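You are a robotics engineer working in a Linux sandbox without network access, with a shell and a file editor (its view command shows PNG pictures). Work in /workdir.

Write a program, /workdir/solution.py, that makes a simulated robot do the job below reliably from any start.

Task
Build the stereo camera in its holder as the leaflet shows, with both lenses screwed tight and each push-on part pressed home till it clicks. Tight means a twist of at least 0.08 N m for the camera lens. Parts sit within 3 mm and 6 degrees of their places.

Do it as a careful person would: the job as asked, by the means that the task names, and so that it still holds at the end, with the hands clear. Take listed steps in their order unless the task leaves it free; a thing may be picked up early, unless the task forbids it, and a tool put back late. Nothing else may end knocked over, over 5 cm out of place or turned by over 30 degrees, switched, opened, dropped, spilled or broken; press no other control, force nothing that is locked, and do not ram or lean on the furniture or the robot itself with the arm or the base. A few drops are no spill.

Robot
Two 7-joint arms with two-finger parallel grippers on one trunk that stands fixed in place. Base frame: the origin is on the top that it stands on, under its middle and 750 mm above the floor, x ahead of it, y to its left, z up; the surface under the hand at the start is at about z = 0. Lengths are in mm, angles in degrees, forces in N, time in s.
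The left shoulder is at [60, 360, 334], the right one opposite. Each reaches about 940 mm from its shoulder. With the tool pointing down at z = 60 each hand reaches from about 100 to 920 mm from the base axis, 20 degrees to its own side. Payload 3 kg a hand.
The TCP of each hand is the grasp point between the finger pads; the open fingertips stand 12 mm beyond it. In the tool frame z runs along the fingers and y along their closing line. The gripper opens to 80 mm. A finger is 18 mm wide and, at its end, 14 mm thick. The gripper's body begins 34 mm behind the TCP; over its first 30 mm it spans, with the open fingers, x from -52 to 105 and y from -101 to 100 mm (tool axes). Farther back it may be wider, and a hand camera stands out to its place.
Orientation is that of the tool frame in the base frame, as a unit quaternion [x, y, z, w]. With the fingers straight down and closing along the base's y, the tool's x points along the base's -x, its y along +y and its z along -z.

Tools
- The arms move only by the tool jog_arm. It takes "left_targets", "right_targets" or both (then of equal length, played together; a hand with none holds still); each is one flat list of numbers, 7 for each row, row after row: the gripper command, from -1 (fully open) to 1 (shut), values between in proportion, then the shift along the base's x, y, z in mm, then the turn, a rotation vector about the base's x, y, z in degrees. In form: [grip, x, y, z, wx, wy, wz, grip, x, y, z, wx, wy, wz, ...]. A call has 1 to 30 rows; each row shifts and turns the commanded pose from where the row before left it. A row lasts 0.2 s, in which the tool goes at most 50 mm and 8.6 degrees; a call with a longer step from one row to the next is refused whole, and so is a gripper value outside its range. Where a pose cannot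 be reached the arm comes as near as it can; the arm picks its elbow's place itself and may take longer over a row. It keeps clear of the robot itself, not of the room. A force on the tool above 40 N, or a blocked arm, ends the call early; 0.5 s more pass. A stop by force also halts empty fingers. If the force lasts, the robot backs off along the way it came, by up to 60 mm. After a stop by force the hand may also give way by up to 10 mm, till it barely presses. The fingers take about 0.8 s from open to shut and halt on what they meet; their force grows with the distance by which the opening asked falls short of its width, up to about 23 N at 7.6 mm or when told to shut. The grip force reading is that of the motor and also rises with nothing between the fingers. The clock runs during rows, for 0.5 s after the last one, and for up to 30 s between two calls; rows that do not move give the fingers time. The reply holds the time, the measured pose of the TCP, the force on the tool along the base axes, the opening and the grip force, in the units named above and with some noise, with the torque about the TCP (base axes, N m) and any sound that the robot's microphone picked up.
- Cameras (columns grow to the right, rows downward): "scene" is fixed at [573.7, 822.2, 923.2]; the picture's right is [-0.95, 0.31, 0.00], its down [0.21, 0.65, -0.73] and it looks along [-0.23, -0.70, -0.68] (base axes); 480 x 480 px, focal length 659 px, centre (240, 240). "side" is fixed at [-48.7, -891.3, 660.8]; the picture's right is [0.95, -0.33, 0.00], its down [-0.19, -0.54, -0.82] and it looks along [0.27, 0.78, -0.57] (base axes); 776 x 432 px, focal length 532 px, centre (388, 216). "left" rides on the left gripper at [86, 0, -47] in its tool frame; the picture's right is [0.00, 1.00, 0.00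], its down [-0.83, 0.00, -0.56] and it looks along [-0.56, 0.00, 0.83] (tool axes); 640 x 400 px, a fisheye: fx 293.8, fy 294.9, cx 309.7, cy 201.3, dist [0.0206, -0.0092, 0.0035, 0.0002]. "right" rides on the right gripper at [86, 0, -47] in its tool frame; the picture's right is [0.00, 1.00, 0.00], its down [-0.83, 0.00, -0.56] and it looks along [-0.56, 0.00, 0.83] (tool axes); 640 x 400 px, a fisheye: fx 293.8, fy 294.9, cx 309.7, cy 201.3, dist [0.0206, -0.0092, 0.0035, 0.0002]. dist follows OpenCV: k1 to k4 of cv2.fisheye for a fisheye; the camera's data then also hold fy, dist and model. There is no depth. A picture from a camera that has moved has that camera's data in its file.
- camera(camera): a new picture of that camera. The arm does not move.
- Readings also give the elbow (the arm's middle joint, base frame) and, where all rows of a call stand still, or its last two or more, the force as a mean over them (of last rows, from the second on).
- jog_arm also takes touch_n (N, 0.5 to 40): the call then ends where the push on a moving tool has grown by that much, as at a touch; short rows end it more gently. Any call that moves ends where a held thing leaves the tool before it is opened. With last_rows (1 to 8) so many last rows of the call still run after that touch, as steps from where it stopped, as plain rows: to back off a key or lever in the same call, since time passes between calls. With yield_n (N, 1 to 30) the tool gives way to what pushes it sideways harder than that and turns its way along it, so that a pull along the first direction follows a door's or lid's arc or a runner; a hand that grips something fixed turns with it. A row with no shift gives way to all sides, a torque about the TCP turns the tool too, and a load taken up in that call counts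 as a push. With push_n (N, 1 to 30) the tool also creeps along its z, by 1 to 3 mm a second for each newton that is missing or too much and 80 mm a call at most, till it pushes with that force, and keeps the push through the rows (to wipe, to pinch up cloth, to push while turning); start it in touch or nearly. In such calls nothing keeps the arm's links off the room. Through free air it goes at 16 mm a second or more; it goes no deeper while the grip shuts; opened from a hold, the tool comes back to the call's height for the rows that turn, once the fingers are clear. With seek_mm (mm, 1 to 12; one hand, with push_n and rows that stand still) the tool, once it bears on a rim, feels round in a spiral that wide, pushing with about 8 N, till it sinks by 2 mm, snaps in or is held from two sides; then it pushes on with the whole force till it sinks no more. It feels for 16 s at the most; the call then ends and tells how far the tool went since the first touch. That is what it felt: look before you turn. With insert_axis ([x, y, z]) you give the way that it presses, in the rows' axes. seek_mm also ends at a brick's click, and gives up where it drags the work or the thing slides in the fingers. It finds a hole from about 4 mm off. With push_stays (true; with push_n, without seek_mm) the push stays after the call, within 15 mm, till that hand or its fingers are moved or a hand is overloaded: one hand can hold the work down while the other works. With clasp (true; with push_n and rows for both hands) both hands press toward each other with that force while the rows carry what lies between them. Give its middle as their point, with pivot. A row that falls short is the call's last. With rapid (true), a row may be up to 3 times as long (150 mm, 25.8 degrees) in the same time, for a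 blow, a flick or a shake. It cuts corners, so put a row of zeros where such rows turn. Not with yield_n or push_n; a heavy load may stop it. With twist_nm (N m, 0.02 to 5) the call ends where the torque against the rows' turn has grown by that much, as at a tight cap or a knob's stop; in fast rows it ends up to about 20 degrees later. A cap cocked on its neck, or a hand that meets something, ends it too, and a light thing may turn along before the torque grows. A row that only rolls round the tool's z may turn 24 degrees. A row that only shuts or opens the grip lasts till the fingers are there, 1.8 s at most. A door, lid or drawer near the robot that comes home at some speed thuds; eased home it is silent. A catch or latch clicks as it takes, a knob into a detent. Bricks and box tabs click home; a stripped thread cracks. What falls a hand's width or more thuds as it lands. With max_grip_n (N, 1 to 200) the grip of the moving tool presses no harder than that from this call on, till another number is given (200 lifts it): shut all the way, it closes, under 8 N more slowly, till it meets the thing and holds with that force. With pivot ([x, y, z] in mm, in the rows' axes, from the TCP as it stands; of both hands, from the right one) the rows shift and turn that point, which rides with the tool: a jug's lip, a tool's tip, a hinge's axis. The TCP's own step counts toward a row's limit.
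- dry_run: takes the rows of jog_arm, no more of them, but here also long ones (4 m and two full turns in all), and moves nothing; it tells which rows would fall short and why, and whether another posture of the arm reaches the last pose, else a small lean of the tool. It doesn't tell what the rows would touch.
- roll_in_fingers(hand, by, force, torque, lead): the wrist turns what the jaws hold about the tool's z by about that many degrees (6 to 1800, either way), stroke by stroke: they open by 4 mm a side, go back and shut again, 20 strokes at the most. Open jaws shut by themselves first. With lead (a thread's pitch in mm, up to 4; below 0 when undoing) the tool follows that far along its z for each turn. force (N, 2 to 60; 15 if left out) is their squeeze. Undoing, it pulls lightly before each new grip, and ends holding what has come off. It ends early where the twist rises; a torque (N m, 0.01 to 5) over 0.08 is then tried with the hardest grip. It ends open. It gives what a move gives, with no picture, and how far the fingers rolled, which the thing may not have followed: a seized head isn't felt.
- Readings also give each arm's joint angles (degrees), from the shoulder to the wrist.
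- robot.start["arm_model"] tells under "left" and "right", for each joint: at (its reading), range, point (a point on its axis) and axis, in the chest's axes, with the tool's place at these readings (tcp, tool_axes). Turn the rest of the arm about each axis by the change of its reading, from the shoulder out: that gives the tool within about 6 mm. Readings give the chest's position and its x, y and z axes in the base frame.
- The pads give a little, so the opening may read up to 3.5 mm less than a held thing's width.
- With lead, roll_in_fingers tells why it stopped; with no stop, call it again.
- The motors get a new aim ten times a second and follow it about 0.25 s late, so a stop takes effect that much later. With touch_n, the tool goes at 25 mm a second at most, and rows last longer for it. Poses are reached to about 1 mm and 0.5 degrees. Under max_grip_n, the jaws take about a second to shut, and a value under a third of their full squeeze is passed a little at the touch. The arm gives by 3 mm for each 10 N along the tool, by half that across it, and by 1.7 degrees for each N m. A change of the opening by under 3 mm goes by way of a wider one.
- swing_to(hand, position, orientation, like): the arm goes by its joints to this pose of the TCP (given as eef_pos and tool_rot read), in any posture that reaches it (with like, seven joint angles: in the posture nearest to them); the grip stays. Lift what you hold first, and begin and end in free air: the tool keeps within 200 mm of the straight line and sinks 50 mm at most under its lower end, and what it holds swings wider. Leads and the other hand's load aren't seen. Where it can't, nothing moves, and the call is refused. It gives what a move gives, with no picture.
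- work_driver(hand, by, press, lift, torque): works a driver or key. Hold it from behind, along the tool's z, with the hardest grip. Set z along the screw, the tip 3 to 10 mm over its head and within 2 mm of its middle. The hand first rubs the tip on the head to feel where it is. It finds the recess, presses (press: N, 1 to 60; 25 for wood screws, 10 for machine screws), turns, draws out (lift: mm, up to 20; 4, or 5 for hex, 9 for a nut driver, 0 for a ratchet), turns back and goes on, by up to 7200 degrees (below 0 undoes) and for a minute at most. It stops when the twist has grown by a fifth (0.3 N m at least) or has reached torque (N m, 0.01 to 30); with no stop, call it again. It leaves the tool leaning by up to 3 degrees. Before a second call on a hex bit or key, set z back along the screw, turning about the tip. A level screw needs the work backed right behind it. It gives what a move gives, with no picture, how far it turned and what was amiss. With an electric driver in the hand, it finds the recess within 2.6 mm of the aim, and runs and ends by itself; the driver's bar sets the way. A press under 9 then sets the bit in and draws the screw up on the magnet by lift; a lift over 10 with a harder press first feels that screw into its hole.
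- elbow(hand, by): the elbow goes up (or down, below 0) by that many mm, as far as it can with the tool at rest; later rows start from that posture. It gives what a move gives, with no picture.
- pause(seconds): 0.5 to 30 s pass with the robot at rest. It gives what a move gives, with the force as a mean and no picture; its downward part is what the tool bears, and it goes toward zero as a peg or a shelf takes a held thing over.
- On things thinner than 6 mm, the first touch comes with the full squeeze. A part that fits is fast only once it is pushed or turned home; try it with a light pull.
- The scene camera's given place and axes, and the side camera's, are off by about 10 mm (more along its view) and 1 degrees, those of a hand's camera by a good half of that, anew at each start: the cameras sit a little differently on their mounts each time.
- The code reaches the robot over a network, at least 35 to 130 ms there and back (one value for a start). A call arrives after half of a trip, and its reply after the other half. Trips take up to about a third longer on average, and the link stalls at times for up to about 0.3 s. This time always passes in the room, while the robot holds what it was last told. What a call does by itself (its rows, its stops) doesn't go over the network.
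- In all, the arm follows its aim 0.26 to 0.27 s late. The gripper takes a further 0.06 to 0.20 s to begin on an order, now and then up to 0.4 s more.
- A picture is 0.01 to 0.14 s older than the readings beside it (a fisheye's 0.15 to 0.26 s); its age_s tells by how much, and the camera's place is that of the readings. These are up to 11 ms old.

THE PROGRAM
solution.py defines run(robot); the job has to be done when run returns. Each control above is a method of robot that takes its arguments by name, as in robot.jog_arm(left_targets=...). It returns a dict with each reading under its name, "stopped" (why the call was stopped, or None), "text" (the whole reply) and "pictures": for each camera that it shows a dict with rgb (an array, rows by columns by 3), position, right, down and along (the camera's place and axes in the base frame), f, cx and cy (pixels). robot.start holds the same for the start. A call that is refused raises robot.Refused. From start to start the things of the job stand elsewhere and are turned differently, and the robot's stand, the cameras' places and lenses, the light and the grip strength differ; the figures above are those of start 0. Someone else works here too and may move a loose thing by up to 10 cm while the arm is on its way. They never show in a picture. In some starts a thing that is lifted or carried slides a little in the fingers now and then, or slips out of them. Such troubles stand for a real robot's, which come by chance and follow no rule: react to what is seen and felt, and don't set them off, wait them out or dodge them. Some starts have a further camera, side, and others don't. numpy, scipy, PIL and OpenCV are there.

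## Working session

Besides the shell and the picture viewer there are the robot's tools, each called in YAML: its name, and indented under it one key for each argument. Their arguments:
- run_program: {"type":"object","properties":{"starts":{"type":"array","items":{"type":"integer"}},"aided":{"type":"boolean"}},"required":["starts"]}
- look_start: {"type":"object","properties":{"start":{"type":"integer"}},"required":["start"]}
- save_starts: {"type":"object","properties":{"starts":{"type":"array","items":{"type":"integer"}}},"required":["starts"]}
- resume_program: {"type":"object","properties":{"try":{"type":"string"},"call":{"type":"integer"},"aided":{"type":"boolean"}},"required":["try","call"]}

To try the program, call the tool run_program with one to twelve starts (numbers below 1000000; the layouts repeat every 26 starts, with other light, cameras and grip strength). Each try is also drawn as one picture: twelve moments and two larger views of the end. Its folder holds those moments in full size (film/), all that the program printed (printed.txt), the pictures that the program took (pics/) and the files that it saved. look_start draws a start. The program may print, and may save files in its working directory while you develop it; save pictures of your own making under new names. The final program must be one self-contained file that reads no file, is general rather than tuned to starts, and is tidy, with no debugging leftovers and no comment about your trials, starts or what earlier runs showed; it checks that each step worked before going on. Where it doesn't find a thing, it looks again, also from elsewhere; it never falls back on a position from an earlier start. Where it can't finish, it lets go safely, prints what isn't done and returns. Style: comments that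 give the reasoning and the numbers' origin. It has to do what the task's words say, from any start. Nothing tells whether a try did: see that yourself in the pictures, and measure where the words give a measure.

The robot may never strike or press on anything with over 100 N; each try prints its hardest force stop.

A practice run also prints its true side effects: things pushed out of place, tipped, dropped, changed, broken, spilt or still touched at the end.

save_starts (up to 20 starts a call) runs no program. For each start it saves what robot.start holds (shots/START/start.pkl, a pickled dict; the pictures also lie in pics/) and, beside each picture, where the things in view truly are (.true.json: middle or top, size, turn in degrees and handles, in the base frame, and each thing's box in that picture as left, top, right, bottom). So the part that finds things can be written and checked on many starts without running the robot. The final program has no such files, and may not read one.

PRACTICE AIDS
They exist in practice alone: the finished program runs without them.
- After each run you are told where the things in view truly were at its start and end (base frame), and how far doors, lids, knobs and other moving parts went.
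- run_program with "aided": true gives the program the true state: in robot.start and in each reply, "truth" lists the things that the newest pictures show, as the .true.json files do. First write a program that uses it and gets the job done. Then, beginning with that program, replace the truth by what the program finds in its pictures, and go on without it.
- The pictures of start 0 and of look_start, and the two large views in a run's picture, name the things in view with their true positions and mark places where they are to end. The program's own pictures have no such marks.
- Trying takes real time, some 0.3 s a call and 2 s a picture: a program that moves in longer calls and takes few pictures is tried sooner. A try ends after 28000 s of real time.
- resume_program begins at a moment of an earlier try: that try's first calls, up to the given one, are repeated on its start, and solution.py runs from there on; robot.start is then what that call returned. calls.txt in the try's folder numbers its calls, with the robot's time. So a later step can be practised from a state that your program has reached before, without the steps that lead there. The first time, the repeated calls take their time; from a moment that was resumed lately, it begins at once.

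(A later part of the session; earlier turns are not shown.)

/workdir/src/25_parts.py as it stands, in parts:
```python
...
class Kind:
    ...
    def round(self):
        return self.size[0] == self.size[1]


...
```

run_program:
  starts: [79,81,82,83,84,85,86,87,88,89,90,91]
  aided: true

```text
start 79: the program ran to its end; ended at 0 s after 1 calls; force stops 0; side effects: none; picture: runs/024_start79/film.png
truly, at the start (base frame, mm): heat sink middle [135.0, 547.0, 7.0], turned -96.0 degrees; image sensor middle [259.0, 432.0, 6.0], turned -91.0 degrees; lens mount middle [372.0, 424.0, 9.0], turned -93.0 degrees; image sensor middle [325.0, 544.0, 6.0], turned -84.0 degrees; lens mount middle [355.0, 482.0, 9.0], turned -83.0 degrees; tracking marker middle [422.0, -100.0, 25.0], turned -90.0 degrees; tracking marker middle [422.0, -136.0, 25.0], turned -90.0 degrees; tracking marker middle [422.0, -172.0, 25.0], turned -90.0 degrees; tracking marker middle [422.0, -208.0, 25.0], turned -90.0 degrees; processor module middle [181.0, 400.0, 10.0], turned -126.0 degrees; pattern projector middle [233.0, 587.0, 17.0], turned -67.0 degrees; camera lens middle [422.0, 15.0, 29.0], turned -90.0 degrees; camera lens middle [422.0, -45.0, 29.0], turned -90.0 degrees; camera cover middle [350.0, 237.0, 22.0], turned -91.0 degrees; lens hood middle [157.0, 53.0, 15.0], turned -87.0 degrees; work lamp middle [154.0, -29.0, 9.0], turned -86.0 degrees
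truly, at the end (base frame, mm): heat sink middle [135.0, 547.0, 7.0], turned -96.0 degrees; image sensor middle [259.0, 432.0, 6.0], turned -91.0 degrees; lens mount middle [372.0, 424.0, 9.0], turned -93.0 degrees; image sensor middle [325.0, 544.0, 6.0], turned -84.0 degrees; lens mount middle [355.0, 482.0, 9.0], turned -83.0 degrees; tracking marker middle [422.0, -100.0, 25.0], turned -90.0 degrees; tracking marker middle [422.0, -136.0, 25.0], turned -90.0 degrees; tracking marker middle [422.0, -172.0, 25.0], turned -90.0 degrees; tracking marker middle [422.0, -208.0, 25.0], turned -90.0 degrees; processor module middle [181.0, 400.0, 10.0], turned -126.0 degrees; pattern projector middle [233.0, 587.0, 17.0], turned -67.0 degrees; camera lens middle [422.0, 15.0, 29.0], turned -90.0 degrees; camera lens middle [422.0, -45.0, 29.0], turned -90.0 degrees; camera cover middle [350.0, 237.0, 22.0], turned -91.0 degrees; lens hood middle [157.0, 53.0, 15.0], turned -87.0 degrees; work lamp middle [154.0, -29.0, 9.0], turned -86.0 degrees

start 81: the program ran to its end; ended at 2 s after 2 calls; force stops 0; side effects: none; picture: runs/024_start81/film.png
truly, at the start (base frame, mm): heat sink middle [140.0, 227.0, 7.0], turned -69.0 degrees; image sensor middle [251.0, 126.0, 6.0], turned -114.0 degrees; lens mount middle [365.0, 120.0, 9.0], turned -68.0 degrees; image sensor middle [279.0, 252.0, 6.0], turned -83.0 degrees; lens mount middle [359.0, 219.0, 9.0], turned -118.0 degrees; tracking marker middle [439.0, -335.0, 25.0], turned -90.0 degrees; tracking marker middle [439.0, -371.0, 25.0], turned -90.0 degrees; tracking marker middle [439.0, -407.0, 25.0], turned -90.0 degrees; tracking marker middle [439.0, -443.0, 25.0], turned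 -90.0 degrees; processor module middle [127.0, 134.0, 10.0], turned -64.0 degrees; pattern projector middle [240.0, 197.0, 17.0], turned -56.0 degrees; camera lens middle [440.0, -220.0, 29.0], turned -90.0 degrees; camera lens middle [440.0, -280.0, 29.0], turned -90.0 degrees; camera cover middle [363.0, -91.0, 22.0], turned -92.0 degrees; lens hood middle [346.0, -293.0, 15.0], turned -68.0 degrees; work lamp middle [112.0, -242.0, 9.0], turned -69.0 degrees
truly, at the end (base frame, mm): heat sink middle [140.0, 227.0, 7.0], turned -69.0 degrees; image sensor middle [251.0, 126.0, 6.0], turned -114.0 degrees; lens mount middle [365.0, 120.0, 9.0], turned -68.0 degrees; image sensor middle [279.0, 252.0, 6.0], turned -83.0 degrees; lens mount middle [359.0, 219.0, 9.0], turned -118.0 degrees; tracking marker middle [439.0, -335.0, 25.0], turned -90.0 degrees; tracking marker middle [439.0, -371.0, 25.0], turned -90.0 degrees; tracking marker middle [439.0, -407.0, 25.0], turned -90.0 degrees; tracking marker middle [439.0, -443.0, 25.0], turned -90.0 degrees; processor module middle [127.0, 134.0, 10.0], turned -64.0 degrees; pattern projector middle [240.0, 197.0, 17.0], turned -56.0 degrees; camera lens middle [440.0, -220.0, 29.0], turned -90.0 degrees; camera lens middle [440.0, -280.0, 29.0], turned -90.0 degrees; camera cover middle [363.0, -91.0, 22.0], turned -92.0 degrees; lens hood middle [346.0, -293.0, 15.0], turned -68.0 degrees; work lamp middle [112.0, -242.0, 9.0], turned -69.0 degrees

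start 82: the program ran to its end; ended at 2 s after 2 calls; force stops 0; side effects: none; picture: runs/024_start82/film.png
truly, at the start (base frame, mm): heat sink middle [54.0, 102.0, 7.0], turned -93.0 degrees; image sensor middle [258.0, 58.0, 6.0], turned -95.0 degrees; lens mount middle [373.0, 105.0, 9.0], turned -96.0 degrees; image sensor middle [123.0, 172.0, 6.0], turned -120.0 degrees; lens mount middle [347.0, 192.0, 9.0], turned -105.0 degrees; tracking marker middle [324.0, -464.0, 25.0], turned -95.0 degrees; tracking marker middle [321.0, -500.0, 25.0], turned -95.0 degrees; tracking marker middle [318.0, -535.0, 25.0], turned -95.0 degrees; tracking marker middle [314.0, -571.0, 25.0], turned -95.0 degrees; processor module middle [137.0, 82.0, 10.0], turned -111.0 degrees; pattern projector middle [33.0, 211.0, 17.0], turned -66.0 degrees; camera lens middle [334.0, -349.0, 29.0], turned -95.0 degrees; camera lens middle [329.0, -409.0, 29.0], turned -95.0 degrees; camera cover middle [340.0, -129.0, 22.0], turned -75.0 degrees; lens hood middle [237.0, -391.0, 15.0], turned -86.0 degrees; work lamp middle [156.0, -432.0, 9.0], turned -108.0 degrees
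truly, at the end (base frame, mm): heat sink middle [54.0, 102.0, 7.0], turned -93.0 degrees; image sensor middle [258.0, 58.0, 6.0], turned -95.0 degrees; lens mount middle [373.0, 105.0, 9.0], turned -96.0 degrees; image sensor middle [123.0, 172.0, 6.0], turned -120.0 degrees; lens mount middle [347.0, 192.0, 9.0], turned -105.0 degrees; tracking marker middle [324.0, -464.0, 25.0], turned -95.0 degrees; tracking marker middle [321.0, -500.0, 25.0], turned -95.0 degrees; tracking marker middle [318.0, -535.0, 25.0], turned -95.0 degrees; tracking marker middle [314.0, -571.0, 25.0], turned -95.0 degrees; processor module middle [137.0, 82.0, 10.0], turned -111.0 degrees; pattern projector middle [33.0, 211.0, 17.0], turned -66.0 degrees; camera lens middle [334.0, -349.0, 29.0], turned -95.0 degrees; camera lens middle [329.0, -409.0, 29.0], turned -95.0 degrees; camera cover middle [340.0, -129.0, 22.0], turned -75.0 degrees; lens hood middle [237.0, -391.0, 15.0], turned -86.0 degrees; work lamp middle [156.0, -432.0, 9.0], turned -108.0 degrees

start 83: the program ran to its end; ended at 1 s after 2 calls; force stops 0; side effects: none; picture: runs/024_start83/film.png
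truly, at the start (base frame, mm): heat sink middle [149.0, 206.0, 7.0], turned -113.0 degrees; image sensor middle [309.0, 119.0, 6.0], turned -101.0 degrees; lens mount middle [402.0, 142.0, 9.0], turned -113.0 degrees; image sensor middle [258.0, 228.0, 6.0], turned -111.0 degrees; lens mount middle [353.0, 217.0, 9.0], turned -97.0 degrees; tracking marker middle [381.0, -450.0, 25.0], turned -85.0 degrees; tracking marker middle [385.0, -485.0, 25.0], turned -85.0 degrees; tracking marker middle [388.0, -521.0, 25.0], turned -85.0 degrees; tracking marker middle [391.0, -557.0, 25.0], turned -85.0 degrees; processor module middle [170.0, 84.0, 10.0], turned -125.0 degrees; pattern projector middle [194.0, 298.0, 17.0], turned -98.0 degrees; camera lens middle [371.0, -335.0, 29.0], turned -85.0 degrees; camera lens middle [377.0, -395.0, 29.0], turned -85.0 degrees; camera cover middle [415.0, -51.0, 22.0], turned -79.0 degrees; lens hood middle [292.0, -336.0, 15.0], turned -110.0 degrees; work lamp middle [134.0, -260.0, 9.0], turned -113.0 degrees
truly, at the end (base frame, mm): heat sink middle [149.0, 206.0, 7.0], turned -113.0 degrees; image sensor middle [309.0, 119.0, 6.0], turned -101.0 degrees; lens mount middle [402.0, 142.0, 9.0], turned -113.0 degrees; image sensor middle [258.0, 228.0, 6.0], turned -111.0 degrees; lens mount middle [353.0, 217.0, 9.0], turned -97.0 degrees; tracking marker middle [381.0, -450.0, 25.0], turned -85.0 degrees; tracking marker middle [385.0, -485.0, 25.0], turned -85.0 degrees; tracking marker middle [388.0, -521.0, 25.0], turned -85.0 degrees; tracking marker middle [391.0, -557.0, 25.0], turned -85.0 degrees; processor module middle [170.0, 84.0, 10.0], turned -125.0 degrees; pattern projector middle [194.0, 298.0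, 17.0], turned -98.0 degrees; camera lens middle [371.0, -335.0, 29.0], turned -85.0 degrees; camera lens middle [377.0, -395.0, 29.0], turned -85.0 degrees; camera cover middle [415.0, -51.0, 22.0], turned -79.0 degrees; lens hood middle [292.0, -336.0, 15.0], turned -110.0 degrees; work lamp middle [134.0, -260.0, 9.0], turned -113.0 degrees

start 84: the program ran to its end; ended at 0 s after 1 calls; force stops 0; side effects: none; picture: runs/024_start84/film.png
truly, at the start (base frame, mm): heat sink middle [232.0, 332.0, 7.0], turned -70.0 degrees; image sensor middle [294.0, 216.0, 6.0], turned -96.0 degrees; lens mount middle [358.0, 232.0, 9.0], turned -80.0 degrees; image sensor middle [296.0, 281.0, 6.0], turned -81.0 degrees; lens mount middle [352.0, 361.0, 9.0], turned -93.0 degrees; tracking marker middle [365.0, -309.0, 25.0], turned -91.0 degrees; tracking marker middle [364.0, -345.0, 25.0], turned -91.0 degrees; tracking marker middle [364.0, -381.0, 25.0], turned -91.0 degrees; tracking marker middle [363.0, -417.0, 25.0], turned -91.0 degrees; processor module middle [225.0, 213.0, 10.0], turned -110.0 degrees; pattern projector middle [238.0, 383.0, 17.0], turned -62.0 degrees; camera lens middle [367.0, -194.0, 29.0], turned -91.0 degrees; camera lens middle [366.0, -254.0, 29.0], turned -91.0 degrees; camera cover middle [353.0, 16.0, 22.0], turned -95.0 degrees; lens hood middle [265.0, -239.0, 15.0], turned -101.0 degrees; work lamp middle [165.0, -233.0, 9.0], turned -57.0 degrees
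truly, at the end (base frame, mm): heat sink middle [232.0, 332.0, 7.0], turned -70.0 degrees; image sensor middle [294.0, 216.0, 6.0], turned -96.0 degrees; lens mount middle [358.0, 232.0, 9.0], turned -80.0 degrees; image sensor middle [296.0, 281.0, 6.0], turned -81.0 degrees; lens mount middle [352.0, 361.0, 9.0], turned -93.0 degrees; tracking marker middle [365.0, -309.0, 25.0], turned -91.0 degrees; tracking marker middle [364.0, -345.0, 25.0], turned -91.0 degrees; tracking marker middle [364.0, -381.0, 25.0], turned -91.0 degrees; tracking marker middle [363.0, -417.0, 25.0], turned -91.0 degrees; processor module middle [225.0, 213.0, 10.0], turned -110.0 degrees; pattern projector middle [238.0, 383.0, 17.0], turned -62.0 degrees; camera lens middle [367.0, -194.0, 29.0], turned -91.0 degrees; camera lens middle [366.0, -254.0, 29.0], turned -91.0 degrees; camera cover middle [353.0, 16.0, 22.0], turned -95.0 degrees; lens hood middle [265.0, -239.0, 15.0], turned -101.0 degrees; work lamp middle [165.0, -233.0, 9.0], turned -57.0 degrees

start 85: the program ran to its end; ended at 0 s after 1 calls; force stops 0; side effects: none; picture: runs/024_start85/film.png
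truly, at the start (base frame, mm): heat sink middle [89.0, 213.0, 7.0], turned -82.0 degrees; image sensor middle [300.0, 213.0, 6.0], turned -106.0 degrees; lens mount middle [368.0, 235.0, 9.0], turned -62.0 degrees; image sensor middle [275.0, 352.0, 6.0], turned -91.0 degrees; lens mount middle [419.0, 338.0, 9.0], turned -62.0 degrees; tracking marker middle [370.0, -305.0, 25.0], turned -90.0 degrees; tracking marker middle [370.0, -341.0, 25.0], turned -90.0 degrees; tracking marker middle [370.0, -377.0, 25.0], turned -90.0 degrees; tracking marker middle [370.0, -413.0, 25.0], turned -90.0 degrees; processor module middle [85.0, 125.0, 10.0], turned -58.0 degrees; pattern projector middle [257.0, 404.0, 17.0], turned -95.0 degrees; camera lens middle [371.0, -190.0, 29.0], turned -90.0 degrees; camera lens middle [371.0, -250.0, 29.0], turned -90.0 degrees; camera cover middle [369.0, 34.0, 22.0], turned -91.0 degrees; lens hood middle [276.0, -257.0, 15.0], turned -107.0 degrees; work lamp middle [89.0, -147.0, 9.0], turned -72.0 degrees
truly, at the end (base frame, mm): heat sink middle [89.0, 213.0, 7.0], turned -82.0 degrees; image sensor middle [300.0, 213.0, 6.0], turned -106.0 degrees; lens mount middle [368.0, 235.0, 9.0], turned -62.0 degrees; image sensor middle [275.0, 352.0, 6.0], turned -91.0 degrees; lens mount middle [419.0, 338.0, 9.0], turned -62.0 degrees; tracking marker middle [370.0, -305.0, 25.0], turned -90.0 degrees; tracking marker middle [370.0, -341.0, 25.0], turned -90.0 degrees; tracking marker middle [370.0, -377.0, 25.0], turned -90.0 degrees; tracking marker middle [370.0, -413.0, 25.0], turned -90.0 degrees; processor module middle [85.0, 125.0, 10.0], turned -58.0 degrees; pattern projector middle [257.0, 404.0, 17.0], turned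 -95.0 degrees; camera lens middle [371.0, -190.0, 29.0], turned -90.0 degrees; camera lens middle [371.0, -250.0, 29.0], turned -90.0 degrees; camera cover middle [369.0, 34.0, 22.0], turned -91.0 degrees; lens hood middle [276.0, -257.0, 15.0], turned -107.0 degrees; work lamp middle [89.0, -147.0, 9.0], turned -72.0 degrees

start 86: the program ran to its end; ended at 1 s after 2 calls; force stops 0; side effects: none; picture: runs/024_start86/film.png
truly, at the start (base frame, mm): heat sink middle [158.0, 256.0, 7.0], turned -114.0 degrees; image sensor middle [323.0, 146.0, 6.0], turned -100.0 degrees; lens mount middle [439.0, 165.0, 9.0], turned -94.0 degrees; image sensor middle [333.0, 212.0, 6.0], turned -55.0 degrees; lens mount middle [369.0, 284.0, 9.0], turned -56.0 degrees; tracking marker middle [385.0, -395.0, 25.0], turned -84.0 degrees; tracking marker middle [389.0, -431.0, 25.0], turned -84.0 degrees; tracking marker middle [393.0, -467.0, 25.0], turned -84.0 degrees; tracking marker middle [397.0, -503.0, 25.0], turned -84.0 degrees; processor module middle [85.0, 134.0, 10.0], turned -82.0 degrees; pattern projector middle [77.0, 218.0, 17.0], turned -67.0 degrees; camera lens middle [372.0, -281.0, 29.0], turned -84.0 degrees; camera lens middle [379.0, -341.0, 29.0], turned -84.0 degrees; camera cover middle [418.0, -41.0, 22.0], turned -82.0 degrees; lens hood middle [268.0, -305.0, 15.0], turned -89.0 degrees; work lamp middle [339.0, -161.0, 9.0], turned -103.0 degrees
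truly, at the end (base frame, mm): heat sink middle [158.0, 256.0, 7.0], turned -114.0 degrees; image sensor middle [323.0, 146.0, 6.0], turned -100.0 degrees; lens mount middle [439.0, 165.0, 9.0], turned -94.0 degrees; image sensor middle [333.0, 212.0, 6.0], turned -55.0 degrees; lens mount middle [369.0, 284.0, 9.0], turned -56.0 degrees; tracking marker middle [385.0, -395.0, 25.0], turned -84.0 degrees; tracking marker middle [389.0, -431.0, 25.0], turned -84.0 degrees; tracking marker middle [393.0, -467.0, 25.0], turned -84.0 degrees; tracking marker middle [397.0, -503.0, 25.0], turned -84.0 degrees; processor module middle [85.0, 134.0, 10.0], turned -82.0 degrees; pattern projector middle [77.0, 218.0, 17.0], turned -67.0 degrees; camera lens middle [372.0, -281.0, 29.0], turned -84.0 degrees; camera lens middle [379.0, -341.0, 29.0], turned -84.0 degrees; camera cover middle [418.0, -41.0, 22.0], turned -82.0 degrees; lens hood middle [268.0, -305.0, 15.0], turned -89.0 degrees; work lamp middle [339.0, -161.0, 9.0], turned -103.0 degrees

start 87: the program ran to its end; ended at 136 s after 59 calls; force stops 0; side effects: none; picture: runs/024_start87/film.png
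truly, at the start (base frame, mm): heat sink middle [177.0, 240.0, 7.0], turned -113.0 degrees; image sensor middle [250.0, 115.0, 6.0], turned -87.0 degrees; lens mount middle [374.0, 118.0, 9.0], turned -104.0 degrees; image sensor middle [259.0, 261.0, 6.0], turned -70.0 degrees; lens mount middle [352.0, 185.0, 9.0], turned -91.0 degrees; tracking marker middle [441.0, -387.0, 25.0], turned -86.0 degrees; tracking marker middle [443.0, -423.0, 25.0], turned -86.0 degrees; tracking marker middle [446.0, -459.0, 25.0], turned -86.0 degrees; tracking marker middle [449.0, -495.0, 25.0], turned -86.0 degrees; processor module middle [119.0, 146.0, 10.0], turned -68.0 degrees; pattern projector middle [268.0, 172.0, 17.0], turned -78.0 degrees; camera lens middle [432.0, -273.0, 29.0], turned -86.0 degrees; camera lens middle [436.0, -333.0, 29.0], turned -86.0 degrees; camera cover middle [388.0, -62.0, 22.0], turned -86.0 degrees; lens hood middle [347.0, -252.0, 15.0], turned -98.0 degrees; work lamp middle [177.0, -291.0, 9.0], turned -80.0 degrees
truly, at the end (base frame, mm): heat sink middle [177.0, 240.0, 7.0], turned -113.0 degrees; image sensor middle [250.0, 115.0, 6.0], turned -87.0 degrees; lens mount middle [374.0, 118.0, 9.0], turned -104.0 degrees; image sensor middle [259.0, 261.0, 6.0], turned -70.0 degrees; lens mount middle [352.0, 185.0, 9.0], turned -91.0 degrees; tracking marker middle [441.0, -387.0, 25.0], turned -86.0 degrees; tracking marker middle [443.0, -423.0, 25.0], turned -86.0 degrees; tracking marker middle [446.0, -459.0, 25.0], turned -86.0 degrees; tracking marker middle [449.0, -495.0, 25.0], turned -86.0 degrees; processor module middle [119.0, 146.0, 10.0], turned -68.0 degrees; pattern projector middle [268.0, 172.0, 17.0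], turned -78.0 degrees; camera lens middle [432.0, -273.0, 29.0], turned -86.0 degrees; camera lens middle [436.0, -333.0, 29.0], turned -86.0 degrees; camera cover middle [388.0, -62.0, 22.0], turned -86.0 degrees; lens hood middle [347.0, -252.0, 15.0], turned -98.0 degrees; work lamp middle [177.0, -291.0, 9.0], turned -80.0 degrees

start 88: the program ran to its end; ended at 84 s after 42 calls; force stops 0; side effects: none; picture: runs/024_start88/film.png
truly, at the start (base frame, mm): heat sink middle [176.0, 525.0, 7.0], turned -103.0 degrees; image sensor middle [296.0, 443.0, 6.0], turned -110.0 degrees; lens mount middle [365.0, 434.0, 9.0], turned -79.0 degrees; image sensor middle [249.0, 517.0, 6.0], turned -114.0 degrees; lens mount middle [349.0, 527.0, 9.0], turned -83.0 degrees; tracking marker middle [354.0, -144.0, 25.0], turned -92.0 degrees; tracking marker middle [353.0, -180.0, 25.0], turned -92.0 degrees; tracking marker middle [352.0, -216.0, 25.0], turned -92.0 degrees; tracking marker middle [351.0, -252.0, 25.0], turned -92.0 degrees; processor module middle [171.0, 424.0, 10.0], turned -119.0 degrees; pattern projector middle [222.0, 624.0, 17.0], turned -59.0 degrees; camera lens middle [358.0, -29.0, 29.0], turned -92.0 degrees; camera lens middle [356.0, -89.0, 29.0], turned -92.0 degrees; camera cover middle [359.0, 250.0, 22.0], turned -88.0 degrees; lens hood middle [275.0, -30.0, 15.0], turned -103.0 degrees; work lamp middle [73.0, -43.0, 9.0], turned -129.0 degrees
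truly, at the end (base frame, mm): heat sink middle [176.0, 525.0, 7.0], turned -103.0 degrees; image sensor middle [296.0, 443.0, 6.0], turned -110.0 degrees; lens mount middle [365.0, 434.0, 9.0], turned -79.0 degrees; image sensor middle [249.0, 517.0, 6.0], turned -114.0 degrees; lens mount middle [349.0, 527.0, 9.0], turned -83.0 degrees; tracking marker middle [354.0, -144.0, 25.0], turned -92.0 degrees; tracking marker middle [353.0, -180.0, 25.0], turned -92.0 degrees; tracking marker middle [352.0, -216.0, 25.0], turned -92.0 degrees; tracking marker middle [351.0, -252.0, 25.0], turned -92.0 degrees; processor module middle [171.0, 424.0, 10.0], turned -119.0 degrees; pattern projector middle [222.0, 624.0, 17.0], turned -59.0 degrees; camera lens middle [358.0, -29.0, 29.0], turned -92.0 degrees; camera lens middle [356.0, -89.0, 29.0], turned -92.0 degrees; camera cover middle [359.0, 250.0, 22.0], turned -88.0 degrees; lens hood middle [275.0, -30.0, 15.0], turned -103.0 degrees; work lamp middle [73.0, -43.0, 9.0], turned -129.0 degrees

start 89: the program ran to its end; ended at 1 s after 2 calls; force stops 0; side effects: none; picture: runs/024_start89/film.png
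truly, at the start (base frame, mm): heat sink middle [80.0, 200.0, 7.0], turned -52.0 degrees; image sensor middle [180.0, 97.0, 6.0], turned -109.0 degrees; lens mount middle [371.0, 127.0, 9.0], turned -83.0 degrees; image sensor middle [297.0, 223.0, 6.0], turned -67.0 degrees; lens mount middle [366.0, 189.0, 9.0], turned -75.0 degrees; tracking marker middle [432.0, -410.0, 25.0], turned -83.0 degrees; tracking marker middle [436.0, -446.0, 25.0], turned -83.0 degrees; tracking marker middle [440.0, -482.0, 25.0], turned -83.0 degrees; tracking marker middle [445.0, -518.0, 25.0], turned -83.0 degrees; processor module middle [209.0, 171.0, 10.0], turned -57.0 degrees; pattern projector middle [276.0, 332.0, 17.0], turned -75.0 degrees; camera lens middle [418.0, -296.0, 29.0], turned -83.0 degrees; camera lens middle [425.0, -356.0, 29.0], turned -83.0 degrees; camera cover middle [354.0, -67.0, 22.0], turned -85.0 degrees; lens hood middle [347.0, -341.0, 15.0], turned -65.0 degrees; work lamp middle [209.0, -320.0, 9.0], turned -76.0 degrees
truly, at the end (base frame, mm): heat sink middle [80.0, 200.0, 7.0], turned -52.0 degrees; image sensor middle [180.0, 97.0, 6.0], turned -109.0 degrees; lens mount middle [371.0, 127.0, 9.0], turned -83.0 degrees; image sensor middle [297.0, 223.0, 6.0], turned -67.0 degrees; lens mount middle [366.0, 189.0, 9.0], turned -75.0 degrees; tracking marker middle [432.0, -410.0, 25.0], turned -83.0 degrees; tracking marker middle [436.0, -446.0, 25.0], turned -83.0 degrees; tracking marker middle [440.0, -482.0, 25.0], turned -83.0 degrees; tracking marker middle [445.0, -518.0, 25.0], turned -83.0 degrees; processor module middle [209.0, 171.0, 10.0], turned -57.0 degrees; pattern projector middle [276.0, 332.0, 17.0], turned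 -75.0 degrees; camera lens middle [418.0, -296.0, 29.0], turned -83.0 degrees; camera lens middle [425.0, -356.0, 29.0], turned -83.0 degrees; camera cover middle [354.0, -67.0, 22.0], turned -85.0 degrees; lens hood middle [347.0, -341.0, 15.0], turned -65.0 degrees; work lamp middle [209.0, -320.0, 9.0], turned -76.0 degrees

start 90: the program ran to its end; ended at 0 s after 1 calls; force stops 0; side effects: none; picture: runs/024_start90/film.png
truly, at the start (base frame, mm): heat sink middle [174.0, 531.0, 7.0], turned -56.0 degrees; image sensor middle [271.0, 430.0, 6.0], turned -98.0 degrees; lens mount middle [360.0, 440.0, 9.0], turned -87.0 degrees; image sensor middle [258.0, 519.0, 6.0], turned -66.0 degrees; lens mount middle [350.0, 545.0, 9.0], turned -89.0 degrees; tracking marker middle [424.0, -101.0, 25.0], turned -75.0 degrees; tracking marker middle [434.0, -136.0, 25.0], turned -75.0 degrees; tracking marker middle [443.0, -170.0, 25.0], turned -75.0 degrees; tracking marker middle [453.0, -205.0, 25.0], turned -75.0 degrees; processor module middle [176.0, 406.0, 10.0], turned -93.0 degrees; pattern projector middle [188.0, 473.0, 17.0], turned -68.0 degrees; camera lens middle [394.0, 10.0, 29.0], turned -75.0 degrees; camera lens middle [409.0, -48.0, 29.0], turned -75.0 degrees; camera cover middle [372.0, 249.0, 22.0], turned -90.0 degrees; lens hood middle [282.0, -31.0, 15.0], turned -103.0 degrees; work lamp middle [81.0, 49.0, 9.0], turned -121.0 degrees
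truly, at the end (base frame, mm): heat sink middle [174.0, 531.0, 7.0], turned -56.0 degrees; image sensor middle [271.0, 430.0, 6.0], turned -98.0 degrees; lens mount middle [360.0, 440.0, 9.0], turned -87.0 degrees; image sensor middle [258.0, 519.0, 6.0], turned -66.0 degrees; lens mount middle [350.0, 545.0, 9.0], turned -89.0 degrees; tracking marker middle [424.0, -101.0, 25.0], turned -75.0 degrees; tracking marker middle [434.0, -136.0, 25.0], turned -75.0 degrees; tracking marker middle [443.0, -170.0, 25.0], turned -75.0 degrees; tracking marker middle [453.0, -205.0, 25.0], turned -75.0 degrees; processor module middle [176.0, 406.0, 10.0], turned -93.0 degrees; pattern projector middle [188.0, 473.0, 17.0], turned -68.0 degrees; camera lens middle [394.0, 10.0, 29.0], turned -75.0 degrees; camera lens middle [409.0, -48.0, 29.0], turned -75.0 degrees; camera cover middle [372.0, 249.0, 22.0], turned -90.0 degrees; lens hood middle [282.0, -31.0, 15.0], turned -103.0 degrees; work lamp middle [81.0, 49.0, 9.0], turned -121.0 degrees

start 91: the program ran to its end; ended at 1 s after 2 calls; force stops 0; side effects: none; picture: runs/024_start91/film.png
truly, at the start (base frame, mm): heat sink middle [68.0, 192.0, 7.0], turned -112.0 degrees; image sensor middle [253.0, 88.0, 6.0], turned -74.0 degrees; lens mount middle [335.0, 73.0, 9.0], turned -98.0 degrees; image sensor middle [225.0, 157.0, 6.0], turned -94.0 degrees; lens mount middle [301.0, 171.0, 9.0], turned -101.0 degrees; tracking marker middle [365.0, -477.0, 25.0], turned -103.0 degrees; tracking marker middle [357.0, -512.0, 25.0], turned -103.0 degrees; tracking marker middle [349.0, -547.0, 25.0], turned -103.0 degrees; tracking marker middle [341.0, -582.0, 25.0], turned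 -103.0 degrees; processor module middle [133.0, 85.0, 10.0], turned -59.0 degrees; pattern projector middle [147.0, 231.0, 17.0], turned -89.0 degrees; camera lens middle [392.0, -365.0, 29.0], turned -103.0 degrees; camera lens middle [378.0, -423.0, 29.0], turned -103.0 degrees; camera cover middle [298.0, -103.0, 22.0], turned -91.0 degrees; lens hood middle [226.0, -397.0, 15.0], turned -63.0 degrees; work lamp middle [282.0, -313.0, 9.0], turned -79.0 degrees
truly, at the end (base frame, mm): heat sink middle [68.0, 192.0, 7.0], turned -112.0 degrees; image sensor middle [253.0, 88.0, 6.0], turned -74.0 degrees; lens mount middle [335.0, 73.0, 9.0], turned -98.0 degrees; image sensor middle [225.0, 157.0, 6.0], turned -94.0 degrees; lens mount middle [301.0, 171.0, 9.0], turned -101.0 degrees; tracking marker middle [365.0, -477.0, 25.0], turned -103.0 degrees; tracking marker middle [357.0, -512.0, 25.0], turned -103.0 degrees; tracking marker middle [349.0, -547.0, 25.0], turned -103.0 degrees; tracking marker middle [341.0, -582.0, 25.0], turned -103.0 degrees; processor module middle [133.0, 85.0, 10.0], turned -59.0 degrees; pattern projector middle [147.0, 231.0, 17.0], turned -89.0 degrees; camera lens middle [392.0, -365.0, 29.0], turned -103.0 degrees; camera lens middle [378.0, -423.0, 29.0], turned -103.0 degrees; camera cover middle [298.0, -103.0, 22.0], turned -91.0 degrees; lens hood middle [226.0, -397.0, 15.0], turned -63.0 degrees; work lamp middle [282.0, -313.0, 9.0], turned -79.0 degrees
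```

```bash
cd /workdir; cat > dev/sv.py <<'E'
import sys,re,numpy as np
for d in sys.argv[1:]:
    L=open(d+'/spy.txt').read().split('\n'); out=[]; errs=[]
    for l in L:
        if l.startswith('CAL'): out.append(' '.join(l.split()[1:]))
        elif l.startswith('THING'):
            e=np.array(re.findall(r'\[([^\]]*)\]',l)[1].split(),float); errs.append(np.hypot(*e))
        elif 'Trouble' in l or 'Error' in l or 'short' in l or 'stopped' in l: out.append(l[:150])
    errs=sorted(errs); print(d[-8:],len(errs),np.round(errs[-4:],1),sum('camera' in l and 'THING' not in l for l in L),' | '.join(out))
E
python dev/sv.py runs/024_*
```

```text
_start79 0 [] 0 
_start81 0 [] 0 
_start82 0 [] 0 
_start83 0 [] 0 
_start84 0 [] 0 
_start85 0 [] 0 
_start86 0 [] 0 
_start87 13 [13.6 20.1 22.  77.2] 23 right [ 240.64 -102.66 -11.13] -91.60 [17.66 -4.15 4.07] [-0.21 -0.9 1.55] | left [ 249.83 -109.91 -0.62] -89.76 [ 4.84 0.79 10.59] [ 0.05 -0.95 -0.15] |     raise Trouble("not found: " + ", ".join(missing)) | <run_path>.Trouble: not found: lens hood, lens mount, camera lens, work lamp, tracking marker
_start88 18 [ 12.   12.6  94.1 140. ] 14 right [249.64 189.96 0.21] -90.04 [-1.51 4.03 -4.5 ] [0.6 0.03 0.32] | left [244.53 182.6 5.23] -89.22 [-8.72 4.05 1.04] [ 1.38 -0.35 -0.4 ]
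_start89 0 [] 0 
_start90 0 [] 0 
_start91 0 [] 0 
```

```bash
cd /workdir; cut -c1-200 runs/024_start79/spy.txt | tail -22; cut -c1-200 runs/024_start81/spy.txt | head -3; sed -n 17,45p runs/024_start87/spy.txt | cut -c1-160
```

```text
    try: b.survey()
         ~~~~~~~~^^
  File "solution.py", line 965, in survey
    hand.follow([shifted(hand.tool, z=max(0.0, 380 - hand.tool[2, 3]))])
    ~~~~~~~~~~~^^^^^^^^^^^^^^^^^^^^^^^^^^^^^^^^^^^^^^^^^^^^^^^^^^^^^^^^^
  File "solution.py", line 686, in follow
    if self.jog(rows_through(self.tool, poses, self.command, step) + self.still(1)):
       ~~~~~~~~^^^^^^^^^^^^^^^^^^^^^^^^^^^^^^^^^^^^^^^^^^^^^^^^^^^^^^^^^^^^^^^^^^^^
  File "solution.py", line 677, in jog
    if self.note(self.robot.jog_arm(**{self.name + "_targets": flat}, **options)):
                 ~~~~~~~~~~~~~~~~~~^^^^^^^^^^^^^^^^^^^^^^^^^^^^^^^^^^^^^^^^^^^^^
  File "solution.py", line 990, in call
    try: r=f(**kw)
           ~^^^^^^
           ~~~~~~~~~~~~^^
Refused: -1.0025 is not a number from -1 to 1

REAL 0.1087033748626709
1 jog l 3 g-0.99  t1 [558.1 -51.5 379.7] yaw0 tip-0 F [0.4 0.3 0.3] w 79.8 q [36 16  4 90 -1 74 40] 
2 jog_arm REFUSED -1.005 is not a number from -1 to 1
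Traceback (most recent call last):
17 dry right 6 every row is in reach
18 jog r 11 g0.90  t40 [245.1 -77.5 129.9] yaw-8 tip-0 F [-0.5  0.3 -0.2] w 4.1 q [ 18 -13  44 167  22  24  50] 
19 camera right
20 dry right 8 every row is in reach
21 jog r 15 g0.90  t43 [ 245.6 -116.2  130.3] yaw53 tip30 F [ 0.1 -0.2  0. ] w 4.1 q [ 20  -1  33 152   1  59  -1] 
22 camera right
23 dry right 8 every row is in reach
24 jog r 15 g0.90  t47 [245.2 -77.2 129.8] yaw122 tip0 F [ 0.3 -0.4  0. ] w 4.1 q [ 36 -11  23 167  10  23 -72] 
25 camera right
26 dry right 8 every row is in reach
27 jog r 15 g0.90  t51 [244.8 -36.4 130.3] yaw60 tip-10 F [0.3 0.  0.8] w 4.1 q [ 31  -7  34 167  19   9 -13] 
28 camera right
CAL right [ 240.64 -102.66  -11.13] -91.60 [17.66 -4.15  4.07] [-0.21 -0.9   1.55]
29 jog r 25 g0.90  t61 [ 419.3 -469.8  559.6] yaw-17 tip-0 F [0.  0.  0.4] w 4.1 q [-14 -30  -2 115  -1  95   1] 
30 dry left 18 every row is in reach
31 jog l 30 g0.90  t68 [302.6 -75.5 172. ] yaw-119 tip0 F [-0.4 -0.4 -0.2] w 4.0 q [ 53   6   8 137  -2  36 -57] 
32 jog l 5 g0.90  t70 [ 243.2 -117.4  132. ] yaw-134 tip0 F [-0.2 -0.1  0.3] w 4.0 q [ 60  13   9 135  -4  32 -62] 
33 camera left
34 dry left 8 every row is in reach
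35 jog l 15 g0.90  t73 [ 246.3 -115.7  127.5] yaw-69 tip30 F [-0.1  0.4 -0.8] w 4.0 q [ 68  27   1 110  -1  73   0] 
36 camera left
37 dry left 8 every row is in reach
38 jog l 15 g0.90  t77 [ 246.  -117.3  130.9] yaw-4 tip-0 F [-1.5  0.3  0.2] w 4.0 q [ 78  14  -9 135   4  31  62] 
39 camera left
40 dry left 8 every row is in reach
41 jog l 15 g0.90  t81 [ 244.1 -116.6  129.6] yaw-69 tip-10 F [-0.2 -0.4 -0.8] w 4.0 q [ 66  12   2 142  -1  16   1] 
42 camera left
CAL left [ 249.83 -109.91   -0.62] -89.76 [ 4.84  0.79 10.59] [ 0.05 -0.95 -0.15]
43 jog l 30 g0.90  t108 [439.4 520.2 309.9] yaw0 tip34 F [-0.1 -0.7 -0.1] w 4.0 q [ 16  -2 -34 122 -11  92 -14] 
```

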